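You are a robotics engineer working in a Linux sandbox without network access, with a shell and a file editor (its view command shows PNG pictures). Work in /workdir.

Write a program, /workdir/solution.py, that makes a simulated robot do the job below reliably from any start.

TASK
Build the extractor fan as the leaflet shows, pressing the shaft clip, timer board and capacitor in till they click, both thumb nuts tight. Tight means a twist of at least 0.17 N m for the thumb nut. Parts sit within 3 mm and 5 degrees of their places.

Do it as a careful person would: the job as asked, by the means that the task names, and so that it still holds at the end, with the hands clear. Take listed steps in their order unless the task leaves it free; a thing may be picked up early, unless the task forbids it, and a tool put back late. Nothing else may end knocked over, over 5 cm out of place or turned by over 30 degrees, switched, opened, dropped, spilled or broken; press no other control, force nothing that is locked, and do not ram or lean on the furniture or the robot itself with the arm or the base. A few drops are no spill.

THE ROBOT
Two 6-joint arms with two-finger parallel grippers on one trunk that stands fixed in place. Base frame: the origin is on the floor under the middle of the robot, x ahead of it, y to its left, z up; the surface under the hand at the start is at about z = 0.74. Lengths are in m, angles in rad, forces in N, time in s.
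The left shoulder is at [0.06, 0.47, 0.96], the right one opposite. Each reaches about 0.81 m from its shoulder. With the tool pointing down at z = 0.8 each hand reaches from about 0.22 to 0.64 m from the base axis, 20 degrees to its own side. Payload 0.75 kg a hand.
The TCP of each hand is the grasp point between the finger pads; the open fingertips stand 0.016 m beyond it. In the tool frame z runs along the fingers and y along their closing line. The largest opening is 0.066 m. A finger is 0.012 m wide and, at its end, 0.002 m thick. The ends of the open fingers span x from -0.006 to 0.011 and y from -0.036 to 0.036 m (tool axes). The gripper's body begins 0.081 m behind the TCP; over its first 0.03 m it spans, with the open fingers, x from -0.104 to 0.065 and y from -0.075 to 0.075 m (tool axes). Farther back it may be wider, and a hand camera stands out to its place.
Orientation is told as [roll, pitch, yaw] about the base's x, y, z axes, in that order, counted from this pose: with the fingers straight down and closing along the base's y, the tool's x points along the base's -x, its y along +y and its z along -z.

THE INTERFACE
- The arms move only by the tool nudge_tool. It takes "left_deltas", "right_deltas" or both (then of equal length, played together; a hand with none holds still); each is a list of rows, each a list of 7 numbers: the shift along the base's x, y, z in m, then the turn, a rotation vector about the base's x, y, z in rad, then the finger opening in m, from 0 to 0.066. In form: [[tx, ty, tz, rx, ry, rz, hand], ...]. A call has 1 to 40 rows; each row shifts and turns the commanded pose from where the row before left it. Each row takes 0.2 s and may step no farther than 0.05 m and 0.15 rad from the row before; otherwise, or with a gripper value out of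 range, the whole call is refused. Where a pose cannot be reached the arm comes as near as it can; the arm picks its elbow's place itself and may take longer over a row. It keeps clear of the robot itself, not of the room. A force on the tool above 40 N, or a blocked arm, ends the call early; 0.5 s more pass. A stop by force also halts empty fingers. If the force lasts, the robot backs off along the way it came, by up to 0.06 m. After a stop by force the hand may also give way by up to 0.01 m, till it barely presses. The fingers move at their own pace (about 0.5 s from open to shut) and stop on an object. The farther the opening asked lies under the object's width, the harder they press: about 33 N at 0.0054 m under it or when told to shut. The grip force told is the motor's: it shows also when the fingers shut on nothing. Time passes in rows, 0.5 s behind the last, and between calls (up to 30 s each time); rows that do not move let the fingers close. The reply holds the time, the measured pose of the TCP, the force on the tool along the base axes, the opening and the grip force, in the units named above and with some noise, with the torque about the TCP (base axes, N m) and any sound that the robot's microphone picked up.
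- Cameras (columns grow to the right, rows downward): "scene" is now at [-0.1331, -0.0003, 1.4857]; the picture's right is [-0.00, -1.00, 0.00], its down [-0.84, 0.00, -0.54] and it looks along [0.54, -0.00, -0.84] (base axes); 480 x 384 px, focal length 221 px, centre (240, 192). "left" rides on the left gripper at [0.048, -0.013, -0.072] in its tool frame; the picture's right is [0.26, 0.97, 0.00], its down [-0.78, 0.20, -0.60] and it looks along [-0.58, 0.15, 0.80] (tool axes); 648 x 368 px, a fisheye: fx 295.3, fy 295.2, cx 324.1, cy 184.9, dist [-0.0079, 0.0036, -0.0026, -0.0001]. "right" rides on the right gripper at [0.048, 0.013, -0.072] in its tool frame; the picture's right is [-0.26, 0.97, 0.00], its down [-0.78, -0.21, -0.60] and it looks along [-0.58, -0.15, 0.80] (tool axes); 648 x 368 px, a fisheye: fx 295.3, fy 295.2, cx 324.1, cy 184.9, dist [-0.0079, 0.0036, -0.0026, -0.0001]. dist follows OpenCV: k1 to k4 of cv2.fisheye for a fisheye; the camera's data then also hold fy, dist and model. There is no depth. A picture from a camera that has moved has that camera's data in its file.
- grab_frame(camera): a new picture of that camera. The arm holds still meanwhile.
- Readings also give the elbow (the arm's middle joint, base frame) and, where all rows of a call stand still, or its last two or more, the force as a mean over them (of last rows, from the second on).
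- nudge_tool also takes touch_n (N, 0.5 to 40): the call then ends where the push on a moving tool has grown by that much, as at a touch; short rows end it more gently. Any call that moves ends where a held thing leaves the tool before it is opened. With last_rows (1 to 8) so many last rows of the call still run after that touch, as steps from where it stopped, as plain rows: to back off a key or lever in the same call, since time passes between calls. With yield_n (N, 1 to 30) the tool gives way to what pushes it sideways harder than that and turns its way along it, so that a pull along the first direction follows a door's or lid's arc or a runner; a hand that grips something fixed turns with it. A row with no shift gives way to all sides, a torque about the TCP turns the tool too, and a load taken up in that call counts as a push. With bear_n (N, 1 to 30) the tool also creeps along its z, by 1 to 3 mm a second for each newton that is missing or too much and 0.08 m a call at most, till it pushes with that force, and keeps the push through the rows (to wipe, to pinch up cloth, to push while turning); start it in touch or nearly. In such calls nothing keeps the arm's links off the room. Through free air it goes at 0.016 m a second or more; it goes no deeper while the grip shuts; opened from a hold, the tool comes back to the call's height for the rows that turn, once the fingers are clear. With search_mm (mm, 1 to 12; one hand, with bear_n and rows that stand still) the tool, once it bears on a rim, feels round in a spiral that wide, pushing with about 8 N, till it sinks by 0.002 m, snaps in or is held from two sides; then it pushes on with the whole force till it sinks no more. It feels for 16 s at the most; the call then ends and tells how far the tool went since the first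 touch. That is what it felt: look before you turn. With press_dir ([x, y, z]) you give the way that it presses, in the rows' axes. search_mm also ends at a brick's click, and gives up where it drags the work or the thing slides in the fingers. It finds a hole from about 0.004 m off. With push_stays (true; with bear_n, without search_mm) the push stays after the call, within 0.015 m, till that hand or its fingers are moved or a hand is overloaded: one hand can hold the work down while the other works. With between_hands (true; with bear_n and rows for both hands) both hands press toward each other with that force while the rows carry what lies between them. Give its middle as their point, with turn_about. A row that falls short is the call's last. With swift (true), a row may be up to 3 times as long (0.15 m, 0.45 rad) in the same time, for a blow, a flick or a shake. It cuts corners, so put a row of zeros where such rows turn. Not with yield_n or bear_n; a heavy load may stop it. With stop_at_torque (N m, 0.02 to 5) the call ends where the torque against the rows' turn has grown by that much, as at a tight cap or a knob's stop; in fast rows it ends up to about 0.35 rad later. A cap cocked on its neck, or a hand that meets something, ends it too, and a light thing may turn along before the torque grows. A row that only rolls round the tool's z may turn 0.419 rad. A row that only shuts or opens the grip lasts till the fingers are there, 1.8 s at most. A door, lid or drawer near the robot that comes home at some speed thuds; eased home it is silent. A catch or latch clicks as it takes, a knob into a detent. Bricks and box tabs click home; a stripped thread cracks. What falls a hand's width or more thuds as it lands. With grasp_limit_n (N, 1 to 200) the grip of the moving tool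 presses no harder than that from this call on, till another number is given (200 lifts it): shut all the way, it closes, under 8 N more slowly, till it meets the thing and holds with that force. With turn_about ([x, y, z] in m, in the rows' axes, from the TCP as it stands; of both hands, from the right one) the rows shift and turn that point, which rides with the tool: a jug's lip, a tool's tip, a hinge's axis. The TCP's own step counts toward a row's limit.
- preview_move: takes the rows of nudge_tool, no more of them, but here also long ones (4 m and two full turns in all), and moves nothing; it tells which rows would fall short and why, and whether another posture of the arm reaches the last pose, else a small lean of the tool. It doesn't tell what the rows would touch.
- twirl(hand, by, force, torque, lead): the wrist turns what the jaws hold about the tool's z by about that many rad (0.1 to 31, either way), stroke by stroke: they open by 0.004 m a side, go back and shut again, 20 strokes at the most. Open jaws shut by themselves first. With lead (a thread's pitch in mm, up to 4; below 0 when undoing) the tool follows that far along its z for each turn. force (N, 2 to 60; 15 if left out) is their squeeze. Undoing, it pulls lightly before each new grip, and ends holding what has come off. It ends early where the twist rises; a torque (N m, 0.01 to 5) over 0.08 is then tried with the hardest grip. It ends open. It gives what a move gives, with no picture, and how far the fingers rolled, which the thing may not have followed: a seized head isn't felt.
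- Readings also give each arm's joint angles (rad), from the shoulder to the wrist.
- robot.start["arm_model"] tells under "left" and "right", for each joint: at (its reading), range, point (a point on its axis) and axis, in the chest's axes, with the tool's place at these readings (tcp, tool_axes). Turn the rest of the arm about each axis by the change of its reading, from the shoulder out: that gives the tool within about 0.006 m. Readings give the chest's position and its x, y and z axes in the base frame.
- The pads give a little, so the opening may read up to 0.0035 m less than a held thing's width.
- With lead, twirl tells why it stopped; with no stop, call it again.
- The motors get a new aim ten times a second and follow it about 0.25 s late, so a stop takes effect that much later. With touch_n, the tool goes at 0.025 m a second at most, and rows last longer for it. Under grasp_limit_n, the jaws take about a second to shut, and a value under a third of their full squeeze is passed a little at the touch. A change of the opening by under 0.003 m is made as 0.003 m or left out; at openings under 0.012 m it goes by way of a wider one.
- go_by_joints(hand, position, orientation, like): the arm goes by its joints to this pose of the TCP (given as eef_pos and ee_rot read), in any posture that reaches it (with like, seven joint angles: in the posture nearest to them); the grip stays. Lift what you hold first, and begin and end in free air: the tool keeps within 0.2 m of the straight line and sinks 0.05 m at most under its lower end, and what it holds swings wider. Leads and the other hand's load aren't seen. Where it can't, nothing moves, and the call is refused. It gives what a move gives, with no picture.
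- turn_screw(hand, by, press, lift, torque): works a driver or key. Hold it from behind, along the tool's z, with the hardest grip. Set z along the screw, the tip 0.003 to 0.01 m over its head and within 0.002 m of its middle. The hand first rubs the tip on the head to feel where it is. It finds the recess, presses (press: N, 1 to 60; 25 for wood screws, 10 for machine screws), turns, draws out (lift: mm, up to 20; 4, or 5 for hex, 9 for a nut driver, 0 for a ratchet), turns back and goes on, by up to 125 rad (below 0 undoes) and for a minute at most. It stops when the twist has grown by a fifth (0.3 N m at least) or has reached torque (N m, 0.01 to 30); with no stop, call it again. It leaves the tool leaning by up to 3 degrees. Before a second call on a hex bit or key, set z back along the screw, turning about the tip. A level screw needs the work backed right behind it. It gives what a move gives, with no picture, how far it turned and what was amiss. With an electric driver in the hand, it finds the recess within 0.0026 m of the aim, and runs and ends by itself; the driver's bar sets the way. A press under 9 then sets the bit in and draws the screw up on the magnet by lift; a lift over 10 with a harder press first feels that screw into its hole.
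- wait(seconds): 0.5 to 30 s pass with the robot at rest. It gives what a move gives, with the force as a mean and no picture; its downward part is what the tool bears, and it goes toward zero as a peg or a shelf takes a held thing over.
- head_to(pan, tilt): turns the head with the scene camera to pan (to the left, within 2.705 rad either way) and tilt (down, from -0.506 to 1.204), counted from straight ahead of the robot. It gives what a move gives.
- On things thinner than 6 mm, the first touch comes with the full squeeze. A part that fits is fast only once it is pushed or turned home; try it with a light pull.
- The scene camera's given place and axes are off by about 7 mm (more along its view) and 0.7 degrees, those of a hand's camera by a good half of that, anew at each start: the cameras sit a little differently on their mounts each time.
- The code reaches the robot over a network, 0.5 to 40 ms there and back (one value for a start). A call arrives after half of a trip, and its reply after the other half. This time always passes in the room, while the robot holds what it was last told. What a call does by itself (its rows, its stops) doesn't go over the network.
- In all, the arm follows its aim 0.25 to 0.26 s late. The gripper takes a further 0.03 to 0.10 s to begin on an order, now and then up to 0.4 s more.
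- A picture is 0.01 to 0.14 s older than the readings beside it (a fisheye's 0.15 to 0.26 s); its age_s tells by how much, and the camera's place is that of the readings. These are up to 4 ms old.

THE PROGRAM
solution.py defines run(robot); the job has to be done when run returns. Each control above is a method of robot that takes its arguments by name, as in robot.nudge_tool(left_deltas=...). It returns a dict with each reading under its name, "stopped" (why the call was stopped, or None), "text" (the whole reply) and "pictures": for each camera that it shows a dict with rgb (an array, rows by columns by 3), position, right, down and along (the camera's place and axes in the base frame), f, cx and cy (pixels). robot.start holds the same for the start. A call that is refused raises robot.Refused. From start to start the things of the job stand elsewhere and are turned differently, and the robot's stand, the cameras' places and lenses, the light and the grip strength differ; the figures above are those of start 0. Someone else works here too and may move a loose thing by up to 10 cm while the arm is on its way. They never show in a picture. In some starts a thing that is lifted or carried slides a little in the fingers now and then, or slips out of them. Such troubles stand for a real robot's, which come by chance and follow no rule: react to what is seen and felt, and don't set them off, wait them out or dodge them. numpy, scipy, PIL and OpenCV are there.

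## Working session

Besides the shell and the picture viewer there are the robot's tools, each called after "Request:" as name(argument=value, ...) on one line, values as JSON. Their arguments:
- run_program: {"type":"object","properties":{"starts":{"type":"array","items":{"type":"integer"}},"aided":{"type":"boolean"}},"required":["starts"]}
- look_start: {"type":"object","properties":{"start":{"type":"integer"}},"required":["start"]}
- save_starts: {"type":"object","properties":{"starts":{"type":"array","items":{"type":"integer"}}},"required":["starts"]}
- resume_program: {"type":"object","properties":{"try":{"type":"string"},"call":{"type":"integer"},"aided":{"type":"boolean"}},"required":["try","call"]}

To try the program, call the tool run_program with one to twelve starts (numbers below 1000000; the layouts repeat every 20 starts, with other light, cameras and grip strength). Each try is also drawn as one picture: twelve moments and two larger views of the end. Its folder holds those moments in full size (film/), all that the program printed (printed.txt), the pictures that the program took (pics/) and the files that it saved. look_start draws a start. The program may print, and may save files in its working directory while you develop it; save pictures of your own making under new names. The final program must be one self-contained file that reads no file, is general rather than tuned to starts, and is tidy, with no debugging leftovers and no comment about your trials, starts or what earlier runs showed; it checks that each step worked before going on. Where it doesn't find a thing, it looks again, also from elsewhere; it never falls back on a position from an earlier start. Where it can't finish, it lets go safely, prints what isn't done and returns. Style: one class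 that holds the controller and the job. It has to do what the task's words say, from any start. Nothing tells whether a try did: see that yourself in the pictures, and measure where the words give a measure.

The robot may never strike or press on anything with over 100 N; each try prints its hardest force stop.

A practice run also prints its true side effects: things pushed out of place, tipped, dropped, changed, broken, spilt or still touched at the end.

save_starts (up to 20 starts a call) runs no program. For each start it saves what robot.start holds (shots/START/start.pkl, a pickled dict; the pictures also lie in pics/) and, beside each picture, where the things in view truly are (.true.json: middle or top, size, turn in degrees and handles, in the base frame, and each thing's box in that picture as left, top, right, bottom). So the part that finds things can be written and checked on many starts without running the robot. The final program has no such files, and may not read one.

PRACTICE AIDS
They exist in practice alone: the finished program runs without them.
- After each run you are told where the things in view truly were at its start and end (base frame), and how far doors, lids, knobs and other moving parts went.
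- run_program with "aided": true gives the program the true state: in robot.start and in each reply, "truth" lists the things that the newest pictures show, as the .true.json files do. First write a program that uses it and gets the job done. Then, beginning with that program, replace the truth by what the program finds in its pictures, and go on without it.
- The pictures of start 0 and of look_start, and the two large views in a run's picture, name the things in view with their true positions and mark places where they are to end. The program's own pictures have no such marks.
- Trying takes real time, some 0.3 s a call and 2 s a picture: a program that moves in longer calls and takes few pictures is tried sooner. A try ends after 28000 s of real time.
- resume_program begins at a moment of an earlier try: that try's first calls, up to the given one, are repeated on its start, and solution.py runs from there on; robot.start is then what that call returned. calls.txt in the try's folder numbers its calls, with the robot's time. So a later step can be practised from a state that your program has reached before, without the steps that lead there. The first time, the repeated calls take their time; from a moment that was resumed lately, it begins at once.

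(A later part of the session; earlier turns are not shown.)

```bash
cd /workdir && cat src/e_handle.py src/f_job.py
```

```text
    # ------------------------------------------------------------ keeping track

    def blockers(self, view, *without):
        things = [(place, SHAPES[kind_of(name)]["solids"]) for name, place in self.where.items()
                  if name not in without and norm(place[:2, 3] - view["camera"][:2, 3]) < 350]
        held = self.held[view["hand"]]
        if held and held[0] not in without:
            things.append((view["tool"] @ held[1], SHAPES[kind_of(held[0])]["solids"]))
        return things

    def seat(self, name):
        """Where a part belongs; one that goes onto another goes where the top of that was seen."""
        point = np.array(SEATS[name][0], float)
        base = {"impeller": "motor", "clip": "impeller", "filter": "ring"}.get(name)
        if base in self.fitted:
            point[:2] = apply(inv(self.where["housing"]) @ self.where[base], (0, 0, footprint(base)[:, 2].max()))[:2]
        return self.where["housing"] @ pose(point)

    def put(self, name, place):
        """Notes where a part is; what is fitted goes along with the housing."""
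        if name == "housing" and name in self.where:
            for other in self.fitted:
                self.where[other] = place @ inv(self.where[name]) @ self.where[other]
        self.where[name] = place

    def spot(self, view, name, sigma, least=0.4):
        """Measures a part that lies near its known place; tells whether it is there."""
        found = self.match(view, name, self.where[name], sigma)
        self.note("spot", name, found)
        if found["match"] > least:
            self.put(name, found["place"])
        return found["match"] > least

    def spot_housing(self, view, sigma):
        """Measures the housing, by its cover once that is on; tells whether it is there."""
        if "cover" not in self.fitted:
            return self.spot(view, "housing", sigma)
        before = self.where["cover"]
        seen = self.spot(view, "cover", sigma)
        change, self.where["cover"] = self.where["cover"] @ inv(before), before
        self.put("housing", change @ self.where["housing"])
        return seen

    def lose(self, hand):
        """Notes that a part has left the hand."""
        name, hold = self.held[hand]
        self.where[name], self.held[hand] = flat(*(self.tool(hand) @ hold)[:2, 3]), None
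        raise self.Lost(name)

    def check_hold(self, hand, view):
        """Measures how the part lies in the fingers."""
        name, hold = self.held[hand]
        fits = []
        for sigma, tries in (((3, 1, 2, 2, 4, 4) if name == "housing" else (1.5, 0.6, 1.5, 1, 3, 1), 600), ((4, 1.5, 4, 8, 15, 15), 3000)):
            fits.append(fit(view, SHAPES[kind_of(name)], view["tool"] @ hold, np.array(sigma, float),
                            view["tool"] @ pose((2, 0, 9)), self.blockers(view, name), tries))
            self.note("hold", name, fits[-1])
            if fits[-1]["match"] > 0.55:
                break
        found = fits[-1] if fits[-1]["match"] > max(0.45, fits[0]["match"] + 0.12) else fits[0]
        width = HANDLING[kind_of(name)][0]
        if found["match"] > 0.3 and (width < 5 or self.width(hand) > width / 3):
            self.held[hand] = name, inv(view["tool"]) @ found["place"]
        elif width < 5 or self.width(hand) < width / 3:
            self.lose(hand)

    # ------------------------------------------------------------ handling

    def park(self, hand):
        target = tool_at((300, 540 if hand == "left" else -540, 960), 0)
        if norm(self.tool(hand)[:3, 3] - target[:3, 3]) > 40:
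            self.travel(hand, target)

    def load(self, hand):
        return self.reading[hand + "_mean force"][2]

    def gap(self, hand, target):
        return self.tool(hand)[2, 3] - target[2, 3]

    def lower(self, hand, target, force=5.0, step=4.0):
        """Goes down toward the target till something bears that force; tells how far above it the tool stays."""
        free, gaps = self.load(hand), [np.inf, np.inf, self.gap(hand, target)]
        while gaps[-1] > 0.3 and gaps[-3] - gaps[-1] > 0.3 and self.load(hand) - free < force:
            self.move(hand, raised(target, max(gaps[-1] - step, -1)), 1.5, learn=False)
            gaps.append(self.gap(hand, target))
            self.note("lower", self.tool(hand)[:3, 3] - target[:3, 3], self.reading[hand + "_mean force"])
        return gaps[-1]

    def bear(self, hand, target, force):
        """Presses down ever harder, following what gives way, till a click; tells how far above the target it ends."""
        level, self.sounds = 0.0, ""
        for _ in range(12):
            before, level, gap = level, min(level + 6, force), self.gap(hand, target)
            self.press(hand, raised(target, gap), level, 3, before)
            self.note("bear", level, self.tool(hand)[:3, 3] - target[:3, 3], self.reading[hand + "_mean force"])
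            if "snap" in self.sounds or gap < -3 or (before == force and gap - self.gap(hand, target) < 0.3):
                break
        gap = self.gap(hand, target)
        self.press(hand, self.tool(hand), 1, 2, level)
        return gap

    def pick(self, hand, name, grip):
        """Takes a part, looking at it on the way, and lifts it a little."""
        tool = self.options(hand, name, self.where[name], self.maps(name), [grip])[1][0]
        hold = inv(tool) @ self.where[name]
        rise = apply(self.where[name], footprint(name))[:, 2].max() + 6 - apply(tool, (7, 0, TIP))[2]
        slant = 1.3 if name in ("flap", "board") else 0.3
        if not self.spot(self.look_from(hand, within_reach(hand, raised(tool, rise + 18))), name, (6, 6, 1, slant, slant, 4)):
            raise self.Lost(name)
        self.opening[hand] = min(OPEN, grip[1] + 14)
        self.settle(hand, raised(self.where[name] @ inv(hold), rise), 1.0, 3)
        if not self.spot(self.look(hand), name, (1.5, 1.5, 1, 0.3, 0.3, 1), 0.3):
            raise self.Lost(name)
        tool = self.where[name] @ inv(hold)
        self.move(hand, raised(tool, 3), 6)
        self.settle(hand, tool, 0.6, 4)
        self.grip(hand, 0, HANDLING[kind_of(name)][2])
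        self.held[hand] = name, inv(self.tool(hand)) @ self.where.pop(name)
        self.note("grip", name, self.width(hand), self.reading[hand + "_finger_force"], twist_of(inv(tool) @ self.tool(hand)))
        self.move(hand, within_reach(hand, raised(self.tool(hand), 30)), 6)
        self.check_hold(hand, self.look(hand))

    def release(self, hand):
        name, hold = self.held[hand]
        self.where[name], self.held[hand] = self.tool(hand) @ hold, None
        self.grip(hand, self.width(hand) + 9)
        self.move(hand, within_reach(hand, raised(self.tool(hand), 35)), 8)

    def actual_grasp(self, hand):
        return inv(self.held[hand][1]), self.width(hand), 0.0

    def posed(self, hand, place):
        """The best of the like places for the part in the hand; None if the hand gets at none of them."""
        name, hold = self.held[hand]
        cost, tool = self.options(hand, name, place, self.maps(), [self.actual_grasp(hand)], 8.0)
        if np.isfinite(cost[0]):
            return tool[0] @ hold
        self.note("no clear pose", name)
        return None if rests(name, 0, 0) else place

    def set_down(self, hand, place=None):
        """Puts the held part on the table: at this place if the hand gets there, else at a free one."""
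        name = self.held[hand][0]
        place = None if place is None else self.posed(hand, place)
        if place is None:
            place = self.posed(hand, self.best_rest(name, self.heights(), [self.actual_grasp(hand)], [hand]))
        self.travel(hand, within_reach(hand, raised(place, 24) @ inv(self.held[hand][1])))
        self.check_hold(hand, self.look(hand))
        tool = place @ inv(self.held[hand][1])
        self.settle(hand, raised(tool, 4), 1.0, 3)
        self.lower(hand, raised(tool, -3), 7 if name == "housing" else 3, 3)
        self.release(hand)
        self.where[name] = place

    def make_way(self, name):
        """Moves a neighbour aside if no hand gets at the part otherwise."""
        place = self.where[name]
        if np.isfinite(self.rate(name, place, self.maps(name)).min()):
            return
        for other in sorted(self.where, key=lambda n: norm(self.where[n][:2, 3] - place[:2, 3])):
            if other not in (name, "housing", "holder", "flap", "board", *self.fitted) \
                    and np.isfinite(self.rate(name, place, self.maps(name, other)).min()):
                return self.put_aside(other, flat(*place[:2, 3]), [drum(170, 0, 5)])

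    def put_aside(self, name, place, solids):
        """Moves a part off the ground that these solids cover."""
        rest = self.best_rest(name, np.maximum(self.heights(name), relief([(place, solids)])))
        self.set_down(self.bring(name, rest, False), rest)

    def bring(self, name, goal, seated):
        """Takes a part, regrasping it as needed, till a hand holds it in a way fit for the goal; gives that hand."""
        self.make_way(name)
        for _ in range(6):
            hand, grip, place, final = self.route(name, goal, seated)
            if final and name == "cover" and seated:
                self.preview_seat(hand, grip)
            self.pick(hand, name, grip)
            if final and self.posed(hand, goal) is not None:
                return hand
            self.set_down(hand, None if final else place)
        raise self.Failed(f"the {name} could not be brought near")

    # ------------------------------------------------------------ the job

    def place_housing(self):
        """Brings the housing to where the hands get at all its seats."""
        for _ in range(3):
            stand, in_way = self.choose_stand()
            if stand is self.where["housing"]:
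                return
            for name in in_way:
                self.put_aside(name, stand, SHAPES["housing"]["solids"])
            self.set_down(self.bring("housing", stand, False), stand)
            self.housing_moves += 1
            for hand in HANDS:
                self.study_housing(hand, SIDES[:5])
            if not any(s["stand"] == self.housing_moves for s in self.sightings):
                raise self.Lost("housing")
            self.weed_sightings()
            if np.isfinite(self.judge_stand(self.where["housing"])[0]):
                return
        raise self.Failed("the housing could not be brought within reach")

    def preview_seat(self, hand, grip):
        """Measures the housing from where the hand will be with the cover, which then hides it."""
        tool = self.options(hand, "cover", self.seat("cover"), self.maps("cover"), [grip], 8.0)[1][0]
        if not self.spot_housing(self.look_from(hand, within_reach(hand, raised(tool, 45))), (4, 4, 1, 0.3, 0.3, 2)):
            raise self.Lost("housing")

    def insert(self, hand, name):
        """Lowers the held part into its seat, feeling round if it lands on the edge; gives the tool's pose there."""
        point, entry, _ = SEATS[name]
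        turn = inv(self.seat(name)) @ self.posed(hand, self.seat(name))

        def target(height, shift=np.zeros(3)):
            return pose(shift + (0, 0, height)) @ self.seat(name) @ turn @ inv(self.held[hand][1])

        self.travel(hand, within_reach(hand, target(max(entry + 24, 76 - point[2]))))
        for sigma in ((4, 4, 1, 0.3, 0.3, 2), (1, 1, 0.5, 0.2, 0.2, 0.5)):
            view = self.look(hand)
            self.check_hold(hand, view)
            if name != "cover" and not self.spot_housing(view, sigma):
                raise self.Lost("housing")
            self.settle(hand, target(entry + 12), 1.0, 2)
            self.settle(hand, target(entry + 4), 0.4, 5, self.held[hand][1][:3, 3])
        for shift in PECKS:
            if shift.any():
                self.move(hand, raised(self.tool(hand), 4), 2)
                self.settle(hand, target(entry + 3, shift), 0.4, 4, self.held[hand][1][:3, 3])
            gap = self.lower(hand, target(-2, shift)) - 2
            if gap > entry - 3.5 and not shift.any():
                gap = self.bear(hand, target(0), 10)
            self.note("inserted", name, shift, gap)
            if gap < entry - 3.5:
                return target(0, shift)
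        raise self.Failed(f"the {name} does not go into its seat")

    def tamp(self, name, force):
        """Presses a part home with the fingertips; gives the hand that did it."""
        ways = tampers(name, yaw_of(inv(self.where["housing"]) @ self.where[name]) - np.pi / 2)
        plans = [self.options(hand, "housing", self.where["housing"], self.maps(name), ways, 0.0, 12.0)[0] for hand in HANDS]
        side, way = divmod(np.argmin(plans), len(ways))
        hand, tool = HANDS[side], ways[way][0]
        view = self.look_from(hand, within_reach(hand, raised(self.where["housing"] @ tool, max(30, 105 - tool[2, 3]))))
        if not self.spot_housing(view, (3, 3, 1, 0.3, 0.3, 2)):
            raise self.Lost("housing")
        tool = self.where["housing"] @ tool
        self.grip(hand, 0, 200)
        self.settle(hand, raised(tool, 9), 0.5)
        self.lower(hand, raised(tool, -2), 4, 3)
        gap = self.bear(hand, tool, force)
        self.note("tamped", name, gap, self.sounds)
        self.move(hand, within_reach(hand, raised(self.tool(hand), 35)), 8)
        return hand

    def misfit(self, hand, name):
        """Looks at a fitted part; tells how far it is off, as a share of what is allowed."""
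        self.grip(hand, OPEN)
        view = self.look(hand)
        self.spot_housing(view, (2, 2, 1, 0.3, 0.3, 1))
        if not self.spot(view, name, (2, 2, 2, 1.5, 1.5, 1.5), 0.25):
            return np.inf
        error = inv(self.where["housing"] @ pose(SEATS[name][0])) @ self.where[name]
        self.note("seated", name, error[:3, 3], np.degrees(tilt_of(error)))
        return max(norm(error[:3, 3]) / 3, np.degrees(tilt_of(error)) / 5)

    def install(self, name):
        """Fetches a part, puts it into its seat, presses it home and checks it."""
        hand = next((h for h in HANDS if self.held[h]), None) or self.bring(name, self.seat(name), True)
        gap = self.bear(hand, self.insert(hand, name), SEATS[name][2])
        clicked = "snap" in self.sounds
        self.note("pressed", name, gap, self.sounds)
        self.release(hand)
        self.fitted.append(name)
        if name == "mount" or (name in CLICKING and not clicked):
            hand = self.tamp(name, 31 if name in CLICKING else 20)
            clicked = "snap" in self.sounds
        self.note("misfit", name, self.misfit(hand, name), clicked)

    def brace(self, name):
        """Lets one hand hold the fan down by the other nut; gives the hand that is to turn this one."""
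        costs, maps = self.nut_work(name, self.where["housing"][None])[0], self.maps(*NUTS)
        tools = self.where["housing"] @ braces(name)
        costs += [0 if headroom(maps[2], apply(tool, HAND_SKIN)) > 12 else np.inf for tool in tools]
        if not np.isfinite(costs.min()):
            raise self.Failed(f"the hands don't get at {name} together")
        side, way = divmod(costs.argmin(), len(tools))
        hand = HANDS[1 - side]
        if not self.spot_housing(self.look_from(hand, within_reach(hand, raised(tools[way], 30))), (4, 4, 3, 0.3, 0.3, 2)):
            raise self.Lost("housing")
        tool = self.where["housing"] @ braces(name)[way]
        self.note("brace", hand, costs.min(), lean_of(tool))
        self.grip(hand, 0, 200)
        self.settle(hand, raised(tool, 7), 1.0, 4)
        self.lower(hand, raised(tool, -9), 4, 3)
        self.press(hand, self.tool(hand), 11)
        return OTHER[hand]

    def roll(self, hand, point, start, end, learn=False):
        """Rolls the upright tool about a point from one spin to another; tells whether nothing stopped it."""
        spins = np.linspace(start, end, 2 + int(abs(end - start) / 0.14))[1:]
        return self.drive(hand, self.course(hand, [upright(hand, point, spin) for spin in spins]), learn=learn)

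    def sight_nut(self, hand, name):
        """Looks at the cover from above a nut; gives the point at which the tool takes the nut."""
        point = self.seat(name)[:3, 3]
        inward = self.where["housing"][:2, 3] - point[:2]
        spin = np.clip(wrap(np.arctan2(inward[1], inward[0]) - bearing(hand, point)), -STROKE, STROKE)
        self.opening[hand] = OPEN
        self.travel(hand, upright(hand, point + 55 * UP, spin))
        if not self.spot_housing(self.look(hand), (4, 4, 3, 0.3, 0.3, 1.5)):
            raise self.Lost("housing")
        self.opening[hand] = 38.0
        self.roll(hand, point + 45 * UP, spin, STROKE + 0.5, True)
        return self.seat(name)[:3, 3] + 14.5 * UP

    def screw(self, hand, name):
        """Turns a nut, stroke by stroke, till it is tight or starts to slip; gives the most twist that it took."""
        point = middle = self.sight_nut(hand, name)
        self.roll(hand, point + 18 * UP, STROKE + 0.5, STROKE)
        idle = np.mean([self.call("wait", seconds=0.5)[hand + "_torque"][2] for _ in range(8)])
        twists = [0.0]
        while self.turned[name] < 70:
            self.settle(hand, upright(hand, middle, STROKE), 0.6, 4)
            spin, width = STROKE, self.grip(hand, 0, 200)
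            while spin > 0.01 - STROKE:
                step = min(0.15 if twists[-1] > 0.13 else 0.3 if self.turned[name] > 32 else 1.1, spin + STROKE)
                if width < 19 or not self.roll(hand, point, spin, spin - step) or self.width(hand) < width - 1.5:
                    self.turned[name] = max(self.turned[name], 33)
                    return max(twists)
                spin, self.turned[name] = spin - step, self.turned[name] + step
                twists.append(self.reading[hand + "_torque"][2] - idle)
                self.note("turn", name, self.turned[name], spin, twists[-1], self.width(hand), self.tool(hand)[:3, 3] - point, self.reading[OTHER[hand] + "_mean force"])
                if twists[-1] > TIGHT:
                    return twists[-1]
            middle = np.r_[apply(self.tool(hand), (0, 0, 8))[:2], point[2]]
            self.grip(hand, 38)
            self.roll(hand, middle, spin, STROKE, True)
        return max(twists)

    def tighten(self, name):
        """Screws a thumb nut tight while the other hand holds the fan."""
        for _ in range(4):
            hand = self.brace(name)
            try:
                twist = self.screw(hand, name)
            finally:
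                self.grip(hand, 38)
                for each in (hand, OTHER[hand]):
                    self.move(each, within_reach(each, raised(self.tool(each), 40)), 8)
            self.note("tightened", name, twist)
            if twist > TIGHT - 0.04:
                return
        raise self.Failed(f"{name} does not get tight")

    def persist(self, step, *arguments):
        """Does a step; looks for whatever goes astray in it and tries again."""
        for _ in range(5):
            try:
                return step(*arguments)
            except self.Lost as lost:
                self.note("LOST", lost.args[0])
                self.find_again(lost.args[0])
        raise self.Failed("things keep going astray")

    def withdraw(self):
        """Puts down what is still held and takes both hands away."""
        for hand in HANDS:
            try:
                if self.held[hand]:
                    self.set_down(hand)
                self.park(hand)
            except self.Failed as reason:
                print(f"The {hand} hand could not withdraw: {reason}")

    def build(self):
        steps = [("finding the parts", self.find_parts), ("placing the housing", self.place_housing),
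                 *[(f"fitting the {name}", self.install, name) for name in SEATS],
                 *[(f"tightening the {name}", self.tighten, name) for name in NUTS]]
        for number, (_, *step) in enumerate(steps):
            try:
                self.persist(*step)
            except self.Failed as reason:
                print(f"Stopped, as {reason}. Not done: {', '.join(label for label, *_ in steps[number:])}.")
                break
        else:
            print("The fan is built.")
        self.withdraw()
```

```bash
cd /workdir && cat build.py dev/hooks.py dev/full.py sm.py st.sh tv.py dv.py ed.py; ls runs dev
```

```text
"""python3 build.py [dev/eX.py [runs/RUN/stateN.pkl]]"""
import sys,glob,re,base64,zlib
src=''.join(open(f).read() for f in sorted(glob.glob('src/*.py'))).replace('#INIT\n','')
open('core.py','w').write(src)
if len(sys.argv)>1:
    src=src+open('dev/hooks.py').read()+open(sys.argv[1]).read()
    src+='\nSTATE=%r\n'%(base64.b64encode(zlib.compress(open(sys.argv[2],'rb').read())) if len(sys.argv)>2 else None)
open('solution.py','w').write(src); compile(src,'solution.py','exec')

import pickle, time, traceback
np.set_printoptions(precision=2,suppress=True,linewidth=220)
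NAMES={'fan housing':'housing','draught flap':'flap','rubber motor mount':'mount','fan motor':'motor','blue impeller':'impeller','grey inlet ring':'ring','round lint filter':'filter','grille cover':'cover','red shaft clip':'clip','timer board':'board','capacitor':'capacitor','thumb nut':'nut','small slotted holder':'holder','leaflet':'leaflet'}
class Dev(FanBuilder):
    def __init__(self,robot):
        self.f=open('out.txt','w'); self.n=0; self.views=[]; self.truth=robot.start.get('truth',[]); self.t0=time.process_time()
        super().__init__(robot)
    def log(self,*a): print('[%d %.0fs]'%(self.n,self.reading['t']),*[round(float(x),2) if isinstance(x,(float,np.floating)) else x for x in a],file=self.f,flush=True)
    def call(self,control,**k):
        r=super().call(control,**k); self.n+=1
        if control=='grab_frame': self.pic={a:b for a,b in r['pictures'][k['camera']].items() if a!='rgb'}
        if r.get('truth'): self.truth=r['truth']
        if control!='grab_frame':
            odd=[l for l in r['text'].split('\n') if l and not l.startswith(('t:','left_','right_','chest','head','left joints','right joints'))]
            if odd or r['stopped']: self.log('  !!',control,r['stopped'],odd)
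        return r
    def look(self,hand,*a,**k):
        v=super().look(hand,*a,**k); v['n']=self.n; v['pic']=self.pic; v['read']={a:b for a,b in self.reading.items() if a.startswith(hand)}
        import copy
        self.views.append({**{a:b for a,b in v.items() if a not in('features','fingers','rgb','tints','shown')},'jpg':cv2.imencode('.png',v['rgb'])[1],'truth':self.truth,'where':copy.deepcopy(self.where),'held':copy.deepcopy(self.held),'fitted':list(self.fitted)})
        return v
    def tr(self,name):
        return [(np.array(t['centre'])*1000,t['yaw'],t['tilt']) for t in self.truth if NAMES.get(t['name'])==name]
    def true_place(self,name,i=0):
        c,yaw,tilt=self.tr(name)[i]; yaw=np.radians(yaw)
        if name=='housing': return flat(c[0],c[1],yaw)@pose((0,-11.5,0))
        return flat(c[0],c[1],yaw,750. if name in('flap','board') else TABLE)
    def save(self):
        self.log('cpu',time.process_time()-self.t0)
        pickle.dump(dict(views=self.views,zero=self.zero,merr=self.mount_error,mount=self.mount,lag=self.lag,chain=self.chain),open('views.pkl','wb'))
    def state(self,name):
        pickle.dump({k:v for k,v in self.__dict__.items() if k not in('robot','f','views','reading','persist')}|{'reading':{a:b for a,b in self.reading.items() if a not in('pictures','truth')}},open(name,'wb'))
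def _note(self,*w):
    out=[]
    for x in w:
        if isinstance(x,dict): out+=[x['change'][:3],np.degrees(x['change'][3:]),'found %.0f match %.2f'%(x['found'],x['match'])]; self.views[-1].setdefault('fits',[]).append((w[1],x['place']))
        else: out.append(x)
    self.log(*out)
Dev.note=_note
def calib(b,h):
    H=b.where['housing']; c=H[:3,3]; az=bearing(h,c)
    for dh,lean,back,z in ((0,0.1,40,170),(0.9,0.0,20,140),(-0.9,0.0,20,140),(0,0.5,110,130),(0.7,0.45,90,150),(-0.7,0.45,90,150),(1.9,0,10,140),(-1.9,0,10,140)):
        hd=az+dh; T0=tool_at(c+[0,0,z]-back*np.array([np.cos(hd),np.sin(hd),0]),hd,lean); T=within_reach(h,T0)
        if not np.isfinite(strain(h,T[None])[0]) or (norm(T-T0)>60 and abs(dh)>1): continue
        b.travel(h,T); v=b.look(h); n=sum(s['hand']==h for s in b.sightings)
        ok=b.sight_housing(v,(10,10,6,3,3,3) if n<3 else (3,3,3,1,1,1),3000 if n<3 else 600)
        if not ok: b.log('sight failed',dh,lean)
    b.log(h,b.zero[h]*1000,b.mount_error[h][:3],b.mount_error[h][3:]*1000,b.where['housing'][:2,3],norm(b.calibrate(),axis=1))
def take_truth(b):
    for n in NAMES.values():
        for i,(c,yaw,tilt) in enumerate(b.tr(n)):
            if n=='leaflet': continue
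            T=b.true_place(n,i)
            if n=='capacitor': T=T@pose((0,0,12.5),(0,np.pi/2,0))@pose((0,0,-27))
            if n=='board': T=T@pose((-5.5,0,0),(0,0.02,0))
            k=n
            if n=='nut': k='nut 1' if 'nut 1' not in b.where or norm(b.where['nut 1'][:2,3]-T[:2,3])<5 else 'nut 2'
            b.where.setdefault(k,T)
def aided_start(b):
    take_truth(b)
    for h in HANDS: b.park(h)
    for h in HANDS:
        for y in(100,400):
            b.travel(h,tool_at((380,y if h=='left' else -y,1020),0,0.2)); b.look(h); take_truth(b)
        b.park(h)
    b.log(sorted(b.where))
def run(robot):
    if STATE:
        import base64,zlib
        b=Dev.__new__(Dev); d=pickle.loads(zlib.decompress(base64.b64decode(STATE)))
        b.__dict__.update(d); b.robot=robot; b.f=open('out.txt','w'); b.views=[]; b.reading={**d.get('reading',{}),**robot.start}; b.t0=time.process_time()
        if 'left_eef_pos' not in b.reading: b.reading.update(robot.wait(seconds=0.5)); b.n+=1
    else: b=Dev(robot)
    try: experiment(b)
    except Exception: b.log(traceback.format_exc()); print('EXC',traceback.format_exc()[-300:])
    b.save()
def true_rel(b,n):
    if b.tr(kind_of(n)) and b.tr('housing'):
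        for c,yaw,tilt in b.tr(kind_of(n)): b.log('TRUE',n,apply(inv(b.true_place('housing')),c),round(yaw-b.tr('housing')[0][1]),tilt,'H',b.tr('housing')[0][:2])
def experiment(b):
    """whole job with truth logging where available"""
    persist=b.persist
    def p(step,*a):
        b.log('=====',step.__name__,*a); b.state(f'state{b.n}.pkl')
        try: persist(step,*a)
        except b.Failed as e: b.log('FAILED',e); raise
        if a: true_rel(b,a[0])
        if a and a[0]=='filter':
            for n in ('mount','flap','motor','impeller','clip','board','capacitor','ring'): true_rel(b,n)
        if step.__name__=='find_parts' and b.truth:
            T={}
            for v in b.views:
                b.truth=v['truth']
                for n in b.where:
                    if b.tr(kind_of(n)): T[n]=min([(round(norm(apply(b.where[n],footprint(n).mean(0))[:2]-c[:2]))) for c,_,_ in b.tr(kind_of(n))]+[T.get(n,999)])
            b.log('errors',T)
    b.persist=p
    b.build()
"python3 sm.py RUNPREFIX... : summary of runs"
import sys,glob,re,numpy as np
EXP={'mount':(-22,0,12.6),'flap':(-48.9,64.1,35),'motor':(-22,0,27),'impeller':(-22,0,36),'clip':(-22,0,47.6),'board':(65.5,-34,35),'capacitor':(60,26,31),'ring':(-22,0,57.3),'filter':(-22,0,60),'cover':(0,0,66.3)}
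def nums(s): return [float(x) for x in re.findall(r'-?(?:\d+\.?\d*(?:e-?\d+)?|inf)',s)]
def one(d):
    L=open(d+'/out.txt').read().split('\n'); out=[]; step=''; T={}; info={}; hy={'left':[],'right':[]}; hand='left'; tw={}
    for l in L:
        m=re.match(r'\[(\d+) (\d+)s\] +(.*)',l)
        if not m:
            if l.strip(): out.append('   '+l[:170])
            continue
        n,t,s=m.groups(); w=s.split()
        if w[0]=='=====': step=' '.join(w[2:]) or w[1]
        elif w[0]=='TRUE' and w[1] in EXP:
            x=nums(s); e=np.array(x[:3])-EXP[w[1]]; T[w[1]]=(np.linalg.norm(e),x[4],x[3])
        elif w[0]=='errors' and max(nums(re.sub(r'nut \d','',s)))>10: out.append(s)
        elif w[0]=='stand': out.append(f'[{n}] '+s[:s.rindex('[')])
        elif w[0]=='route':
            hand='left' if ' left ' in s else 'right'
            if w[-1]=='False': info.setdefault(step,[]).append('relay')
        elif w[0]=='hold' and 'hold' not in prev and 'grip' in prev: hy[hand].append(nums(s[s.index('['):])[1])
        elif w[0] in('LOST','FAILED','no') or s.startswith('found again'): out.append(f'[{n}] {step}: {s[:110]}')
        elif w[0]=='!!' and not s.endswith("None ['heard: snap']"): out.append(f'[{n}] {step}: {s[:130]}')
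        elif w[0]=='inserted' and np.any(nums(s[s.index('['):])[:2]): info.setdefault(step,[]).append('peck')
        elif w[0] in('pressed','tamped'): info.setdefault(step,[]).append(w[0][0]+'%.0f'%nums(re.sub(r'nut \d','',s))[0]+('*' if 'snap' in s else ''))
        elif w[0]=='misfit':
            v=nums(re.sub(r'nut \d','',s))[0]
            if v>0.9: info.setdefault(step,[]).append('M%.1f'%v)
        elif w[0]=='tightened': info.setdefault(step,[]).append('T'+w[-1]+'@%.0f'%tw.get(step,0))
        elif w[0]=='turn': tw[step]=float(w[3])
        elif w[0]=='cpu': out.append(f'{n} calls {t}s cpu {w[1]}')
        if w[0] in('grip','hold','route'): prev=w[0]
    seen={}
    for o in out: seen.setdefault(re.sub(r'[-\d.]+','',o),[]).append(o)
    out=[v[0]+(f' x{len(v)}' if len(v)>1 else '') for v in seen.values()][:14]
    info={k:[x for x in v if x!='peck']+([f"peck{v.count('peck')}"] if 'peck' in v else []) for k,v in info.items()}
    print('##',d.split('/')[-1]); print(*out,sep='\n')
    print(' '.join(f"{k[:4] if k[:3]!='nut' else k}:{','.join(v)}" for k,v in info.items()))
    print('true',' '.join(f"{k[:4]} {v[0]:.1f}/{v[1]:.0f}"+(f'/yaw{v[2]:.0f}' if k in('flap','board') and abs((v[2]+180)%360-180)>2 else '') for k,v in T.items() if v[0]>1.7 or v[1]>1 or k in('flap','board') and abs((v[2]+180)%360-180)>2),'| holdy',*[f'{np.median(v):.1f}' for v in hy.values() if v])
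for a in sys.argv[1:]:
    for d in sorted(glob.glob(f'runs/{a}*')): one(d)
#!/bin/bash
# st.sh RUN "step" [maxlines]: log of one step
awk -v p="$2" '/=====/{on=($0 ~ p)} on' runs/$1/out.txt | grep -vE "\] (candidate|study${4})" | cut -c1-${W:-135} | head -${3:-60}
"python3 tv.py RUN part[,part] [from to] : true place relative to the housing in each view"
import sys,pickle,numpy as np
from core import *
np.set_printoptions(precision=1,suppress=True)
d=pickle.load(open(f'runs/{sys.argv[1]}/views.pkl','rb')); lo,hi=(map(int,sys.argv[3:5]) if len(sys.argv)>3 else (0,9999)); last=None
for v in d['views']:
    if not lo<=v['n']<=hi: continue
    H=[t for t in v['truth'] if t['name']=='fan housing']; out=[]
    for p in sys.argv[2].split(','):
        for t in v['truth']:
            if p in t['name']:
                c=np.array(t['centre'])*1000
                if H and p!='housing':
                    h=np.array(H[0]['centre'])*1000; T=flat(h[0],h[1],np.radians(H[0]['yaw']))@pose((0,-11.5,0)); c=apply(inv(T),c)
                out.append(f"{p} {c} yaw {t['yaw']} tilt {t['tilt']}")
    if out!=last: print(v['n'],v['hand'],*out,sep='  ')
    last=out
"dev helpers for offline work"
import pickle,sys,json,glob,cv2,numpy as np
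from core import *
import core
np.set_printoptions(precision=2,suppress=True,linewidth=200)
class FakeRobot:
    def __init__(s,start): s.start=pickle.load(open(f'shots/{start%20}/start.pkl','rb'))
def load(run):
    d=pickle.load(open(f'runs/{run}/views.pkl','rb'))
    b=FanBuilder(FakeRobot(int(run.split('start')[1])))
    b.chain=d['chain']; b.mount=d['mount']; b.zero=d['zero']; b.mount_error=d['merr']
    for v in d['views']:
        v['rgb']=cv2.imdecode(v['jpg'],1); v['fingers']=fingers(v['width'])
    return b,d['views']
def feat(v):
    if 'features' not in v: v['features']=features(v['rgb']); v['tints'],v['shown']=tints(v)
    return v
def overlay(v,items,scale=2,crop=None,blockers=()):
    im=cv2.resize(v['rgb'][...,::-1],None,fx=scale,fy=scale,interpolation=cv2.INTER_CUBIC)
    allp=[]
    for k,(shape,place) in enumerate(items):
        e=visible_edges(v,shape,place,blockers)
        p=project(v['lens'],apply(inv(v['camera']),e[:,:3])); allp.append(p)
        for u in (p+0.5)*scale-0.5: cv2.circle(im,(int(u[0]*16),int(u[1]*16)),12,[(0,0,255),(0,255,0),(255,0,255)][k%3],-1,cv2.LINE_AA,4)
    if crop is not None:
        c=np.vstack(allp).mean(0)*scale if crop is not None and len(np.vstack(allp)) else np.array([324,184])*scale
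        im=cv2.getRectSubPix(im,(crop[0],crop[1]),(float(c[0]),float(c[1])))
    return im[::-1,::-1]
def montage(ims,cols,name='pics/m.png'):
    h=max(i.shape[0] for i in ims); w=max(i.shape[1] for i in ims)
    rows=(len(ims)+cols-1)//cols; M=np.zeros((rows*h,cols*w,3),np.uint8)
    for k,i in enumerate(ims): M[k//cols*h:k//cols*h+i.shape[0],k%cols*w:k%cols*w+i.shape[1]]=i
    cv2.imwrite(name,M)
def ortho(v,T,z,xr,yr,s=4,grid=10):
    xs=np.arange(xr[0],xr[1],1/s); ys=np.arange(yr[1],yr[0],-1/s); X,Y=np.meshgrid(xs,ys)
    P=apply(inv(v['camera'])@T,np.dstack([X,Y,np.full_like(X,z)]).reshape(-1,3)); u=project(v['lens'],P).reshape(X.shape+(2,)).astype(np.float32)
    im=cv2.remap(v['rgb'][...,::-1].copy(),u,None,cv2.INTER_CUBIC)
    if grid:
        for x in range(int(np.ceil(xr[0]/grid))*grid,int(xr[1]),grid):
            for y in range(int(np.ceil(yr[0]/grid))*grid,int(yr[1]),grid): cv2.circle(im,(int((x-xr[0])*s),int((yr[1]-y)*s)),3 if x==0 or y==0 else 1,(0,0,255),-1)
    return im
def show(run,ns,scale=0.9,cols=2,crop=None,name='pics/m.png'):
    b,V=load(run); ims=[]
    for v in V:
        if v['n'] in ns:
            im=np.ascontiguousarray(overlay(v,[(SHAPES[kind_of(n)],T) for n,T in v.get('fits',[])],scale,crop if v.get('fits') else None) if v.get('fits') or not crop else cv2.getRectSubPix(overlay(v,[],scale),crop,(324*scale,184*scale)))
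            cv2.putText(im,str(v['n']),(3,15),0,.55,(0,255,255),2); ims.append(im)
    montage(ims,cols,name)
if __name__=='__main__':
    a=sys.argv; show(a[1],eval(a[2]),*map(eval,a[3:]))
def sub(f,a,b,cnt=1):
    f='src/'+f+'.py' if '/' not in f else f
    s=open(f).read(); assert s.count(a)>=1,(f,a); open(f,'w').write(s.replace(a,b) if cnt==0 else s.replace(a,b,cnt))
def cut(f,start,end,new):
    f='src/'+f+'.py' if '/' not in f else f
    s=open(f).read(); i=s.index(start); j=s.index(end,i+1) if end else len(s); open(f,'w').write(s[:i]+new+s[j:])
dev:
base0.py
e1.py
e10.py
e2.py
e3.py
e4.py
e5.py
e6.py
e7.py
e8.py
e9.py
full.py
hooks.py
kin.py

runs:
002_start1
003_start18
004_start19
005_start12
005_start16
005_start17
006_start16
007_start1
007_start12
007_start16
007_start19
008_start12
008_start16
008_start19
009_start16
010_start12
010_start16
011_start12
012_start12
013_start12
014_start12
015_start0
015_start1
015_start2
015_start3
015_start4
015_start5
015_start6
015_start7
015_start8
015_start9
016_start10
016_start11
016_start12
016_start13
016_start14
016_start15
016_start16
016_start17
016_start18
016_start19
017_start0
018_start0
019_start0
020_start0
021_start0
022_start1
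022_start2
022_start3
022_start4
023_start4
```

```bash
cd /workdir && python3 sm.py 019 022; for r in 022_start4 019_start0; do ./st.sh $r "install board" 45; done
```

```text
## 019_start0
[62] stand [295.  30.] -90.0 ['motor'] 16.47 
[103] place_housing: !! nudge_tool stopped in row 5 (left hand): the held thing left the tool; the commanded pose is now the measured one ['stopped in 
[103] place_housing: LOST housing x2
[105] place_housing: found again housing [5.89 8.87 0.02]
[105] stand [295.  30.] -90.0 [] 12.97  x2
[169] place_housing: found again housing [-348.46  -94.89   -1.91]
[851] nut 1: !! nudge_tool stopped in row 6 (right hand): the held thing left the tool; the commanded pose is now the measured one ['stopped in
[865] nut 1: FAILED nut 1 is not on its stud
868 calls 1565s cpu 242.23
moun:p-1,t-9 flap:p3,M1.4 moto:p-1 impe:p0 clip:p1* boar:p5*,M1.3 capa:relay,p-1* ring:p-0 filt:p-0 cove:p-1 nut 1:p1 nut 2:p-2
true moun 1.5/4 | holdy 0.5 -1.1
## 022_start1
[62] stand [295.  30.] 180.0 [] 20.28 
[237] motor: LOST motor
[239] motor: found again motor [ 9.59 71.67  0.11]
[391] board: !! nudge_tool None ['right hand out of reach, approached as far as the arm can: row 4 (row 4: joint 2 at its end (1 is at the shou
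[396] board: !! nudge_tool None ["right hand out of reach, approached as far as the arm can: row 5 (row 5: the arm would meet the robot's body; x91
[499] board: FAILED the board does not go into its seat
499 calls 776s cpu 116.82
moun:p-1,t0 flap:p1 moto:p-3 impe:p0 clip:p0* boar:peck13
true  | holdy 0.1 0.2
## 022_start2
[60] stand [295.  90.] -90.0 ['motor'] 14.17 
1092 calls 1810s cpu 119.77
moun:p2,t-7,M3.1 flap:p1 moto:p-2,peck2 impe:p0 clip:p1* boar:p-2,t-29,M5.5 capa:relay,p-0* ring:p-0 filt:relay,p-0 cove:p1 nut 1:p1,T0.08@13,T0.28@58 nut 2:p-2,T0.3@38
true moun 2.7/4 boar 18.1/71 | holdy 0.0 -0.1
## 022_start3
[60] stand [315. -30.] 0.0 [] 15.99 
[536] board: FAILED the board does not go into its seat
536 calls 873s cpu 102.89
moun:relay,p4,t-5 flap:p-2 moto:p-4 impe:p0 clip:p-0* boar:peck13
true moun 1.6/4 impe 1.8/0 | holdy 0.5 -0.1
## 022_start4
[62] stand [315.  30.] 165.0 [] 16.62 
[238] motor: LOST motor
[240] motor: found again motor [-45.74  39.23  -0.1 ]
986 calls 1708s cpu 121.13
moun:p0,t-6 flap:p-1 moto:p-4 impe:p-0 clip:p-1* boar:p-1*,M0.9 capa:relay,p0* ring:p-0 filt:p-0 cove:p0 nut 1:p0,T0.23@39,T0.39@40 nut 2:p1,T0.28@38
true  | holdy 0.4 -0.1
[379 653s] ===== install board
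[379 653s] route board right 10 2.25 [263.92  80.53 746.72] True
[382 664s] spot board [-0.24 -0.4  -0.04] [-0.07 -1.41 -1.65] found 52 match 0.55
[385 666s] spot board [-0.3   0.23  0.1 ] [-0.01  0.   -0.  ] found 55 match 0.58
[391 674s] grip board 1.0 27.1 [ 0.44 -0.39 -1.31 -0.    0.    0.  ]
[393 676s] hold board [-0.59 -0.32 -0.57] [-0.12  0.91 -0.11] found 37 match 0.79
[395 680s] hold board [-0.22 -0.09 -0.18] [0.01 0.19 0.07] found 31 match 0.65
[395 680s] spot housing [ 0.15 -0.89 -0.51] [ 0.24 -0.27  0.3 ] found 216 match 0.88
[403 689s] hold board [ 0.01 -0.06 -0.06] [0.19 0.25 0.06] found 32 match 0.69
[403 689s] spot housing [-0.57  0.13  0.05] [ 0.07 -0.1  -0.09] found 191 match 0.87
[410 697s] lower [ 0.96  0.6  13.75] [-0.27, -1.39, 0.45]
[411 699s] lower [ 1.08  1.51 10.67] [0.32, 0.41, 1.12]
[412 700s] lower [ 1.58  2.9  10.19] [-0.28, -0.72, 7.31]
[412 700s] inserted board [0. 0. 0.] 8.19
[413 702s] bear 6.0 [ 0.08 -0.09  8.05] [1.24, 2.08, -0.1]
[414 704s] bear 12.0 [-0.9  -3.57  2.2 ] [0.0, 0.79, 1.22]
[415 705s]   !! nudge_tool None ['heard: snap']
[415 705s] bear 18.0 [-0.39 -1.56 -0.58] [-1.78, -4.37, 24.47]
[416 706s] pressed board -0.58 heard: snap
[420 711s] spot housing [ 0.17 -2.04 -0.18] [-0.02 -0.16  1.05] found 203 match 0.91
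[420 711s] spot board [0.61 0.52 0.24] [-0.39 -0.39 -0.98] found 45 match 0.48
[420 711s] seated board [-0.39  2.78 -0.32] 1.29
[420 711s] misfit board 0.94 True
[420 711s] TRUE board [ 65.94 -33.9   35.  ] -1 0 H (array([313.,  16., 782.]), 166.0)
[423 812s] ===== install board
[423 812s] route board right 12 5.04 [260.43 -30.9  744.41] True
[426 822s] spot board [3.44 0.04 0.19] [-0.62 -2.5   2.23] found 77 match 0.84
[430 826s] spot board [-0.08 -0.16 -0.01] [ 0.01 -0.04  0.02] found 70 match 0.86
[436 834s] grip board 0.8 32.8 [ 0.89  0.81  1.01 -0.01 -0.    0.01]
[438 836s] hold board [ 0.43 -1.08 -1.21] [-1.22  0.14 -0.67] found 38 match 0.87
[440 843s] hold board [ 0.28 -0.23 -0.17] [-0.58 -1.06  0.05] found 29 match 0.68
[440 843s] spot housing [-3.06  6.35  2.46] [-0.07  0.42 -0.19] found 180 match 0.92
[448 851s] hold board [-0.07  0.06  0.05] [ 0.2   0.38 -0.04] found 28 match 0.66
[448 851s] spot housing [ 0.19 -0.18  0.07] [-0.    0.14 -0.15] found 182 match 0.81
[455 860s] lower [-0.6  -0.33 14.93] [-0.67, -2.89, 2.29]
[456 862s] lower [-0.16 -0.29  9.39] [-0.8, -1.09, 0.43]
[457 863s] lower [-0.23 -0.56  7.6 ] [0.45, -1.26, 3.71]
[458 865s] lower [-0.28  0.64  7.52] [1.28, -0.69, 9.42]
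[458 865s] inserted board [0. 0. 0.] 5.52
[459 866s] bear 6.0 [-0.06  0.1   5.64] [0.89, 1.89, 4.19]
[460 868s]   !! nudge_tool None ['heard: snap']
[460 868s] bear 12.0 [0.42 0.14 4.61] [0.2, -2.3, 17.46]
[461 869s] pressed board 4.61 heard: snap
[465 874s] spot housing [-0.07  0.03 -0.13] [-0.07 -0.04 -0.22] found 192 match 0.90
[465 874s] spot board [ 0.64 -0.3  -0.88] [ 0.43  0.12 -0.19] found 50 match 0.68
[465 874s] seated board [0.1  0.88 3.69] 0.49
[465 874s] misfit board 1.26 True
[465 874s] TRUE board [ 66.  -34.5  35. ] -1 0 H (array([301.,  29., 782.]), -90.0)
```

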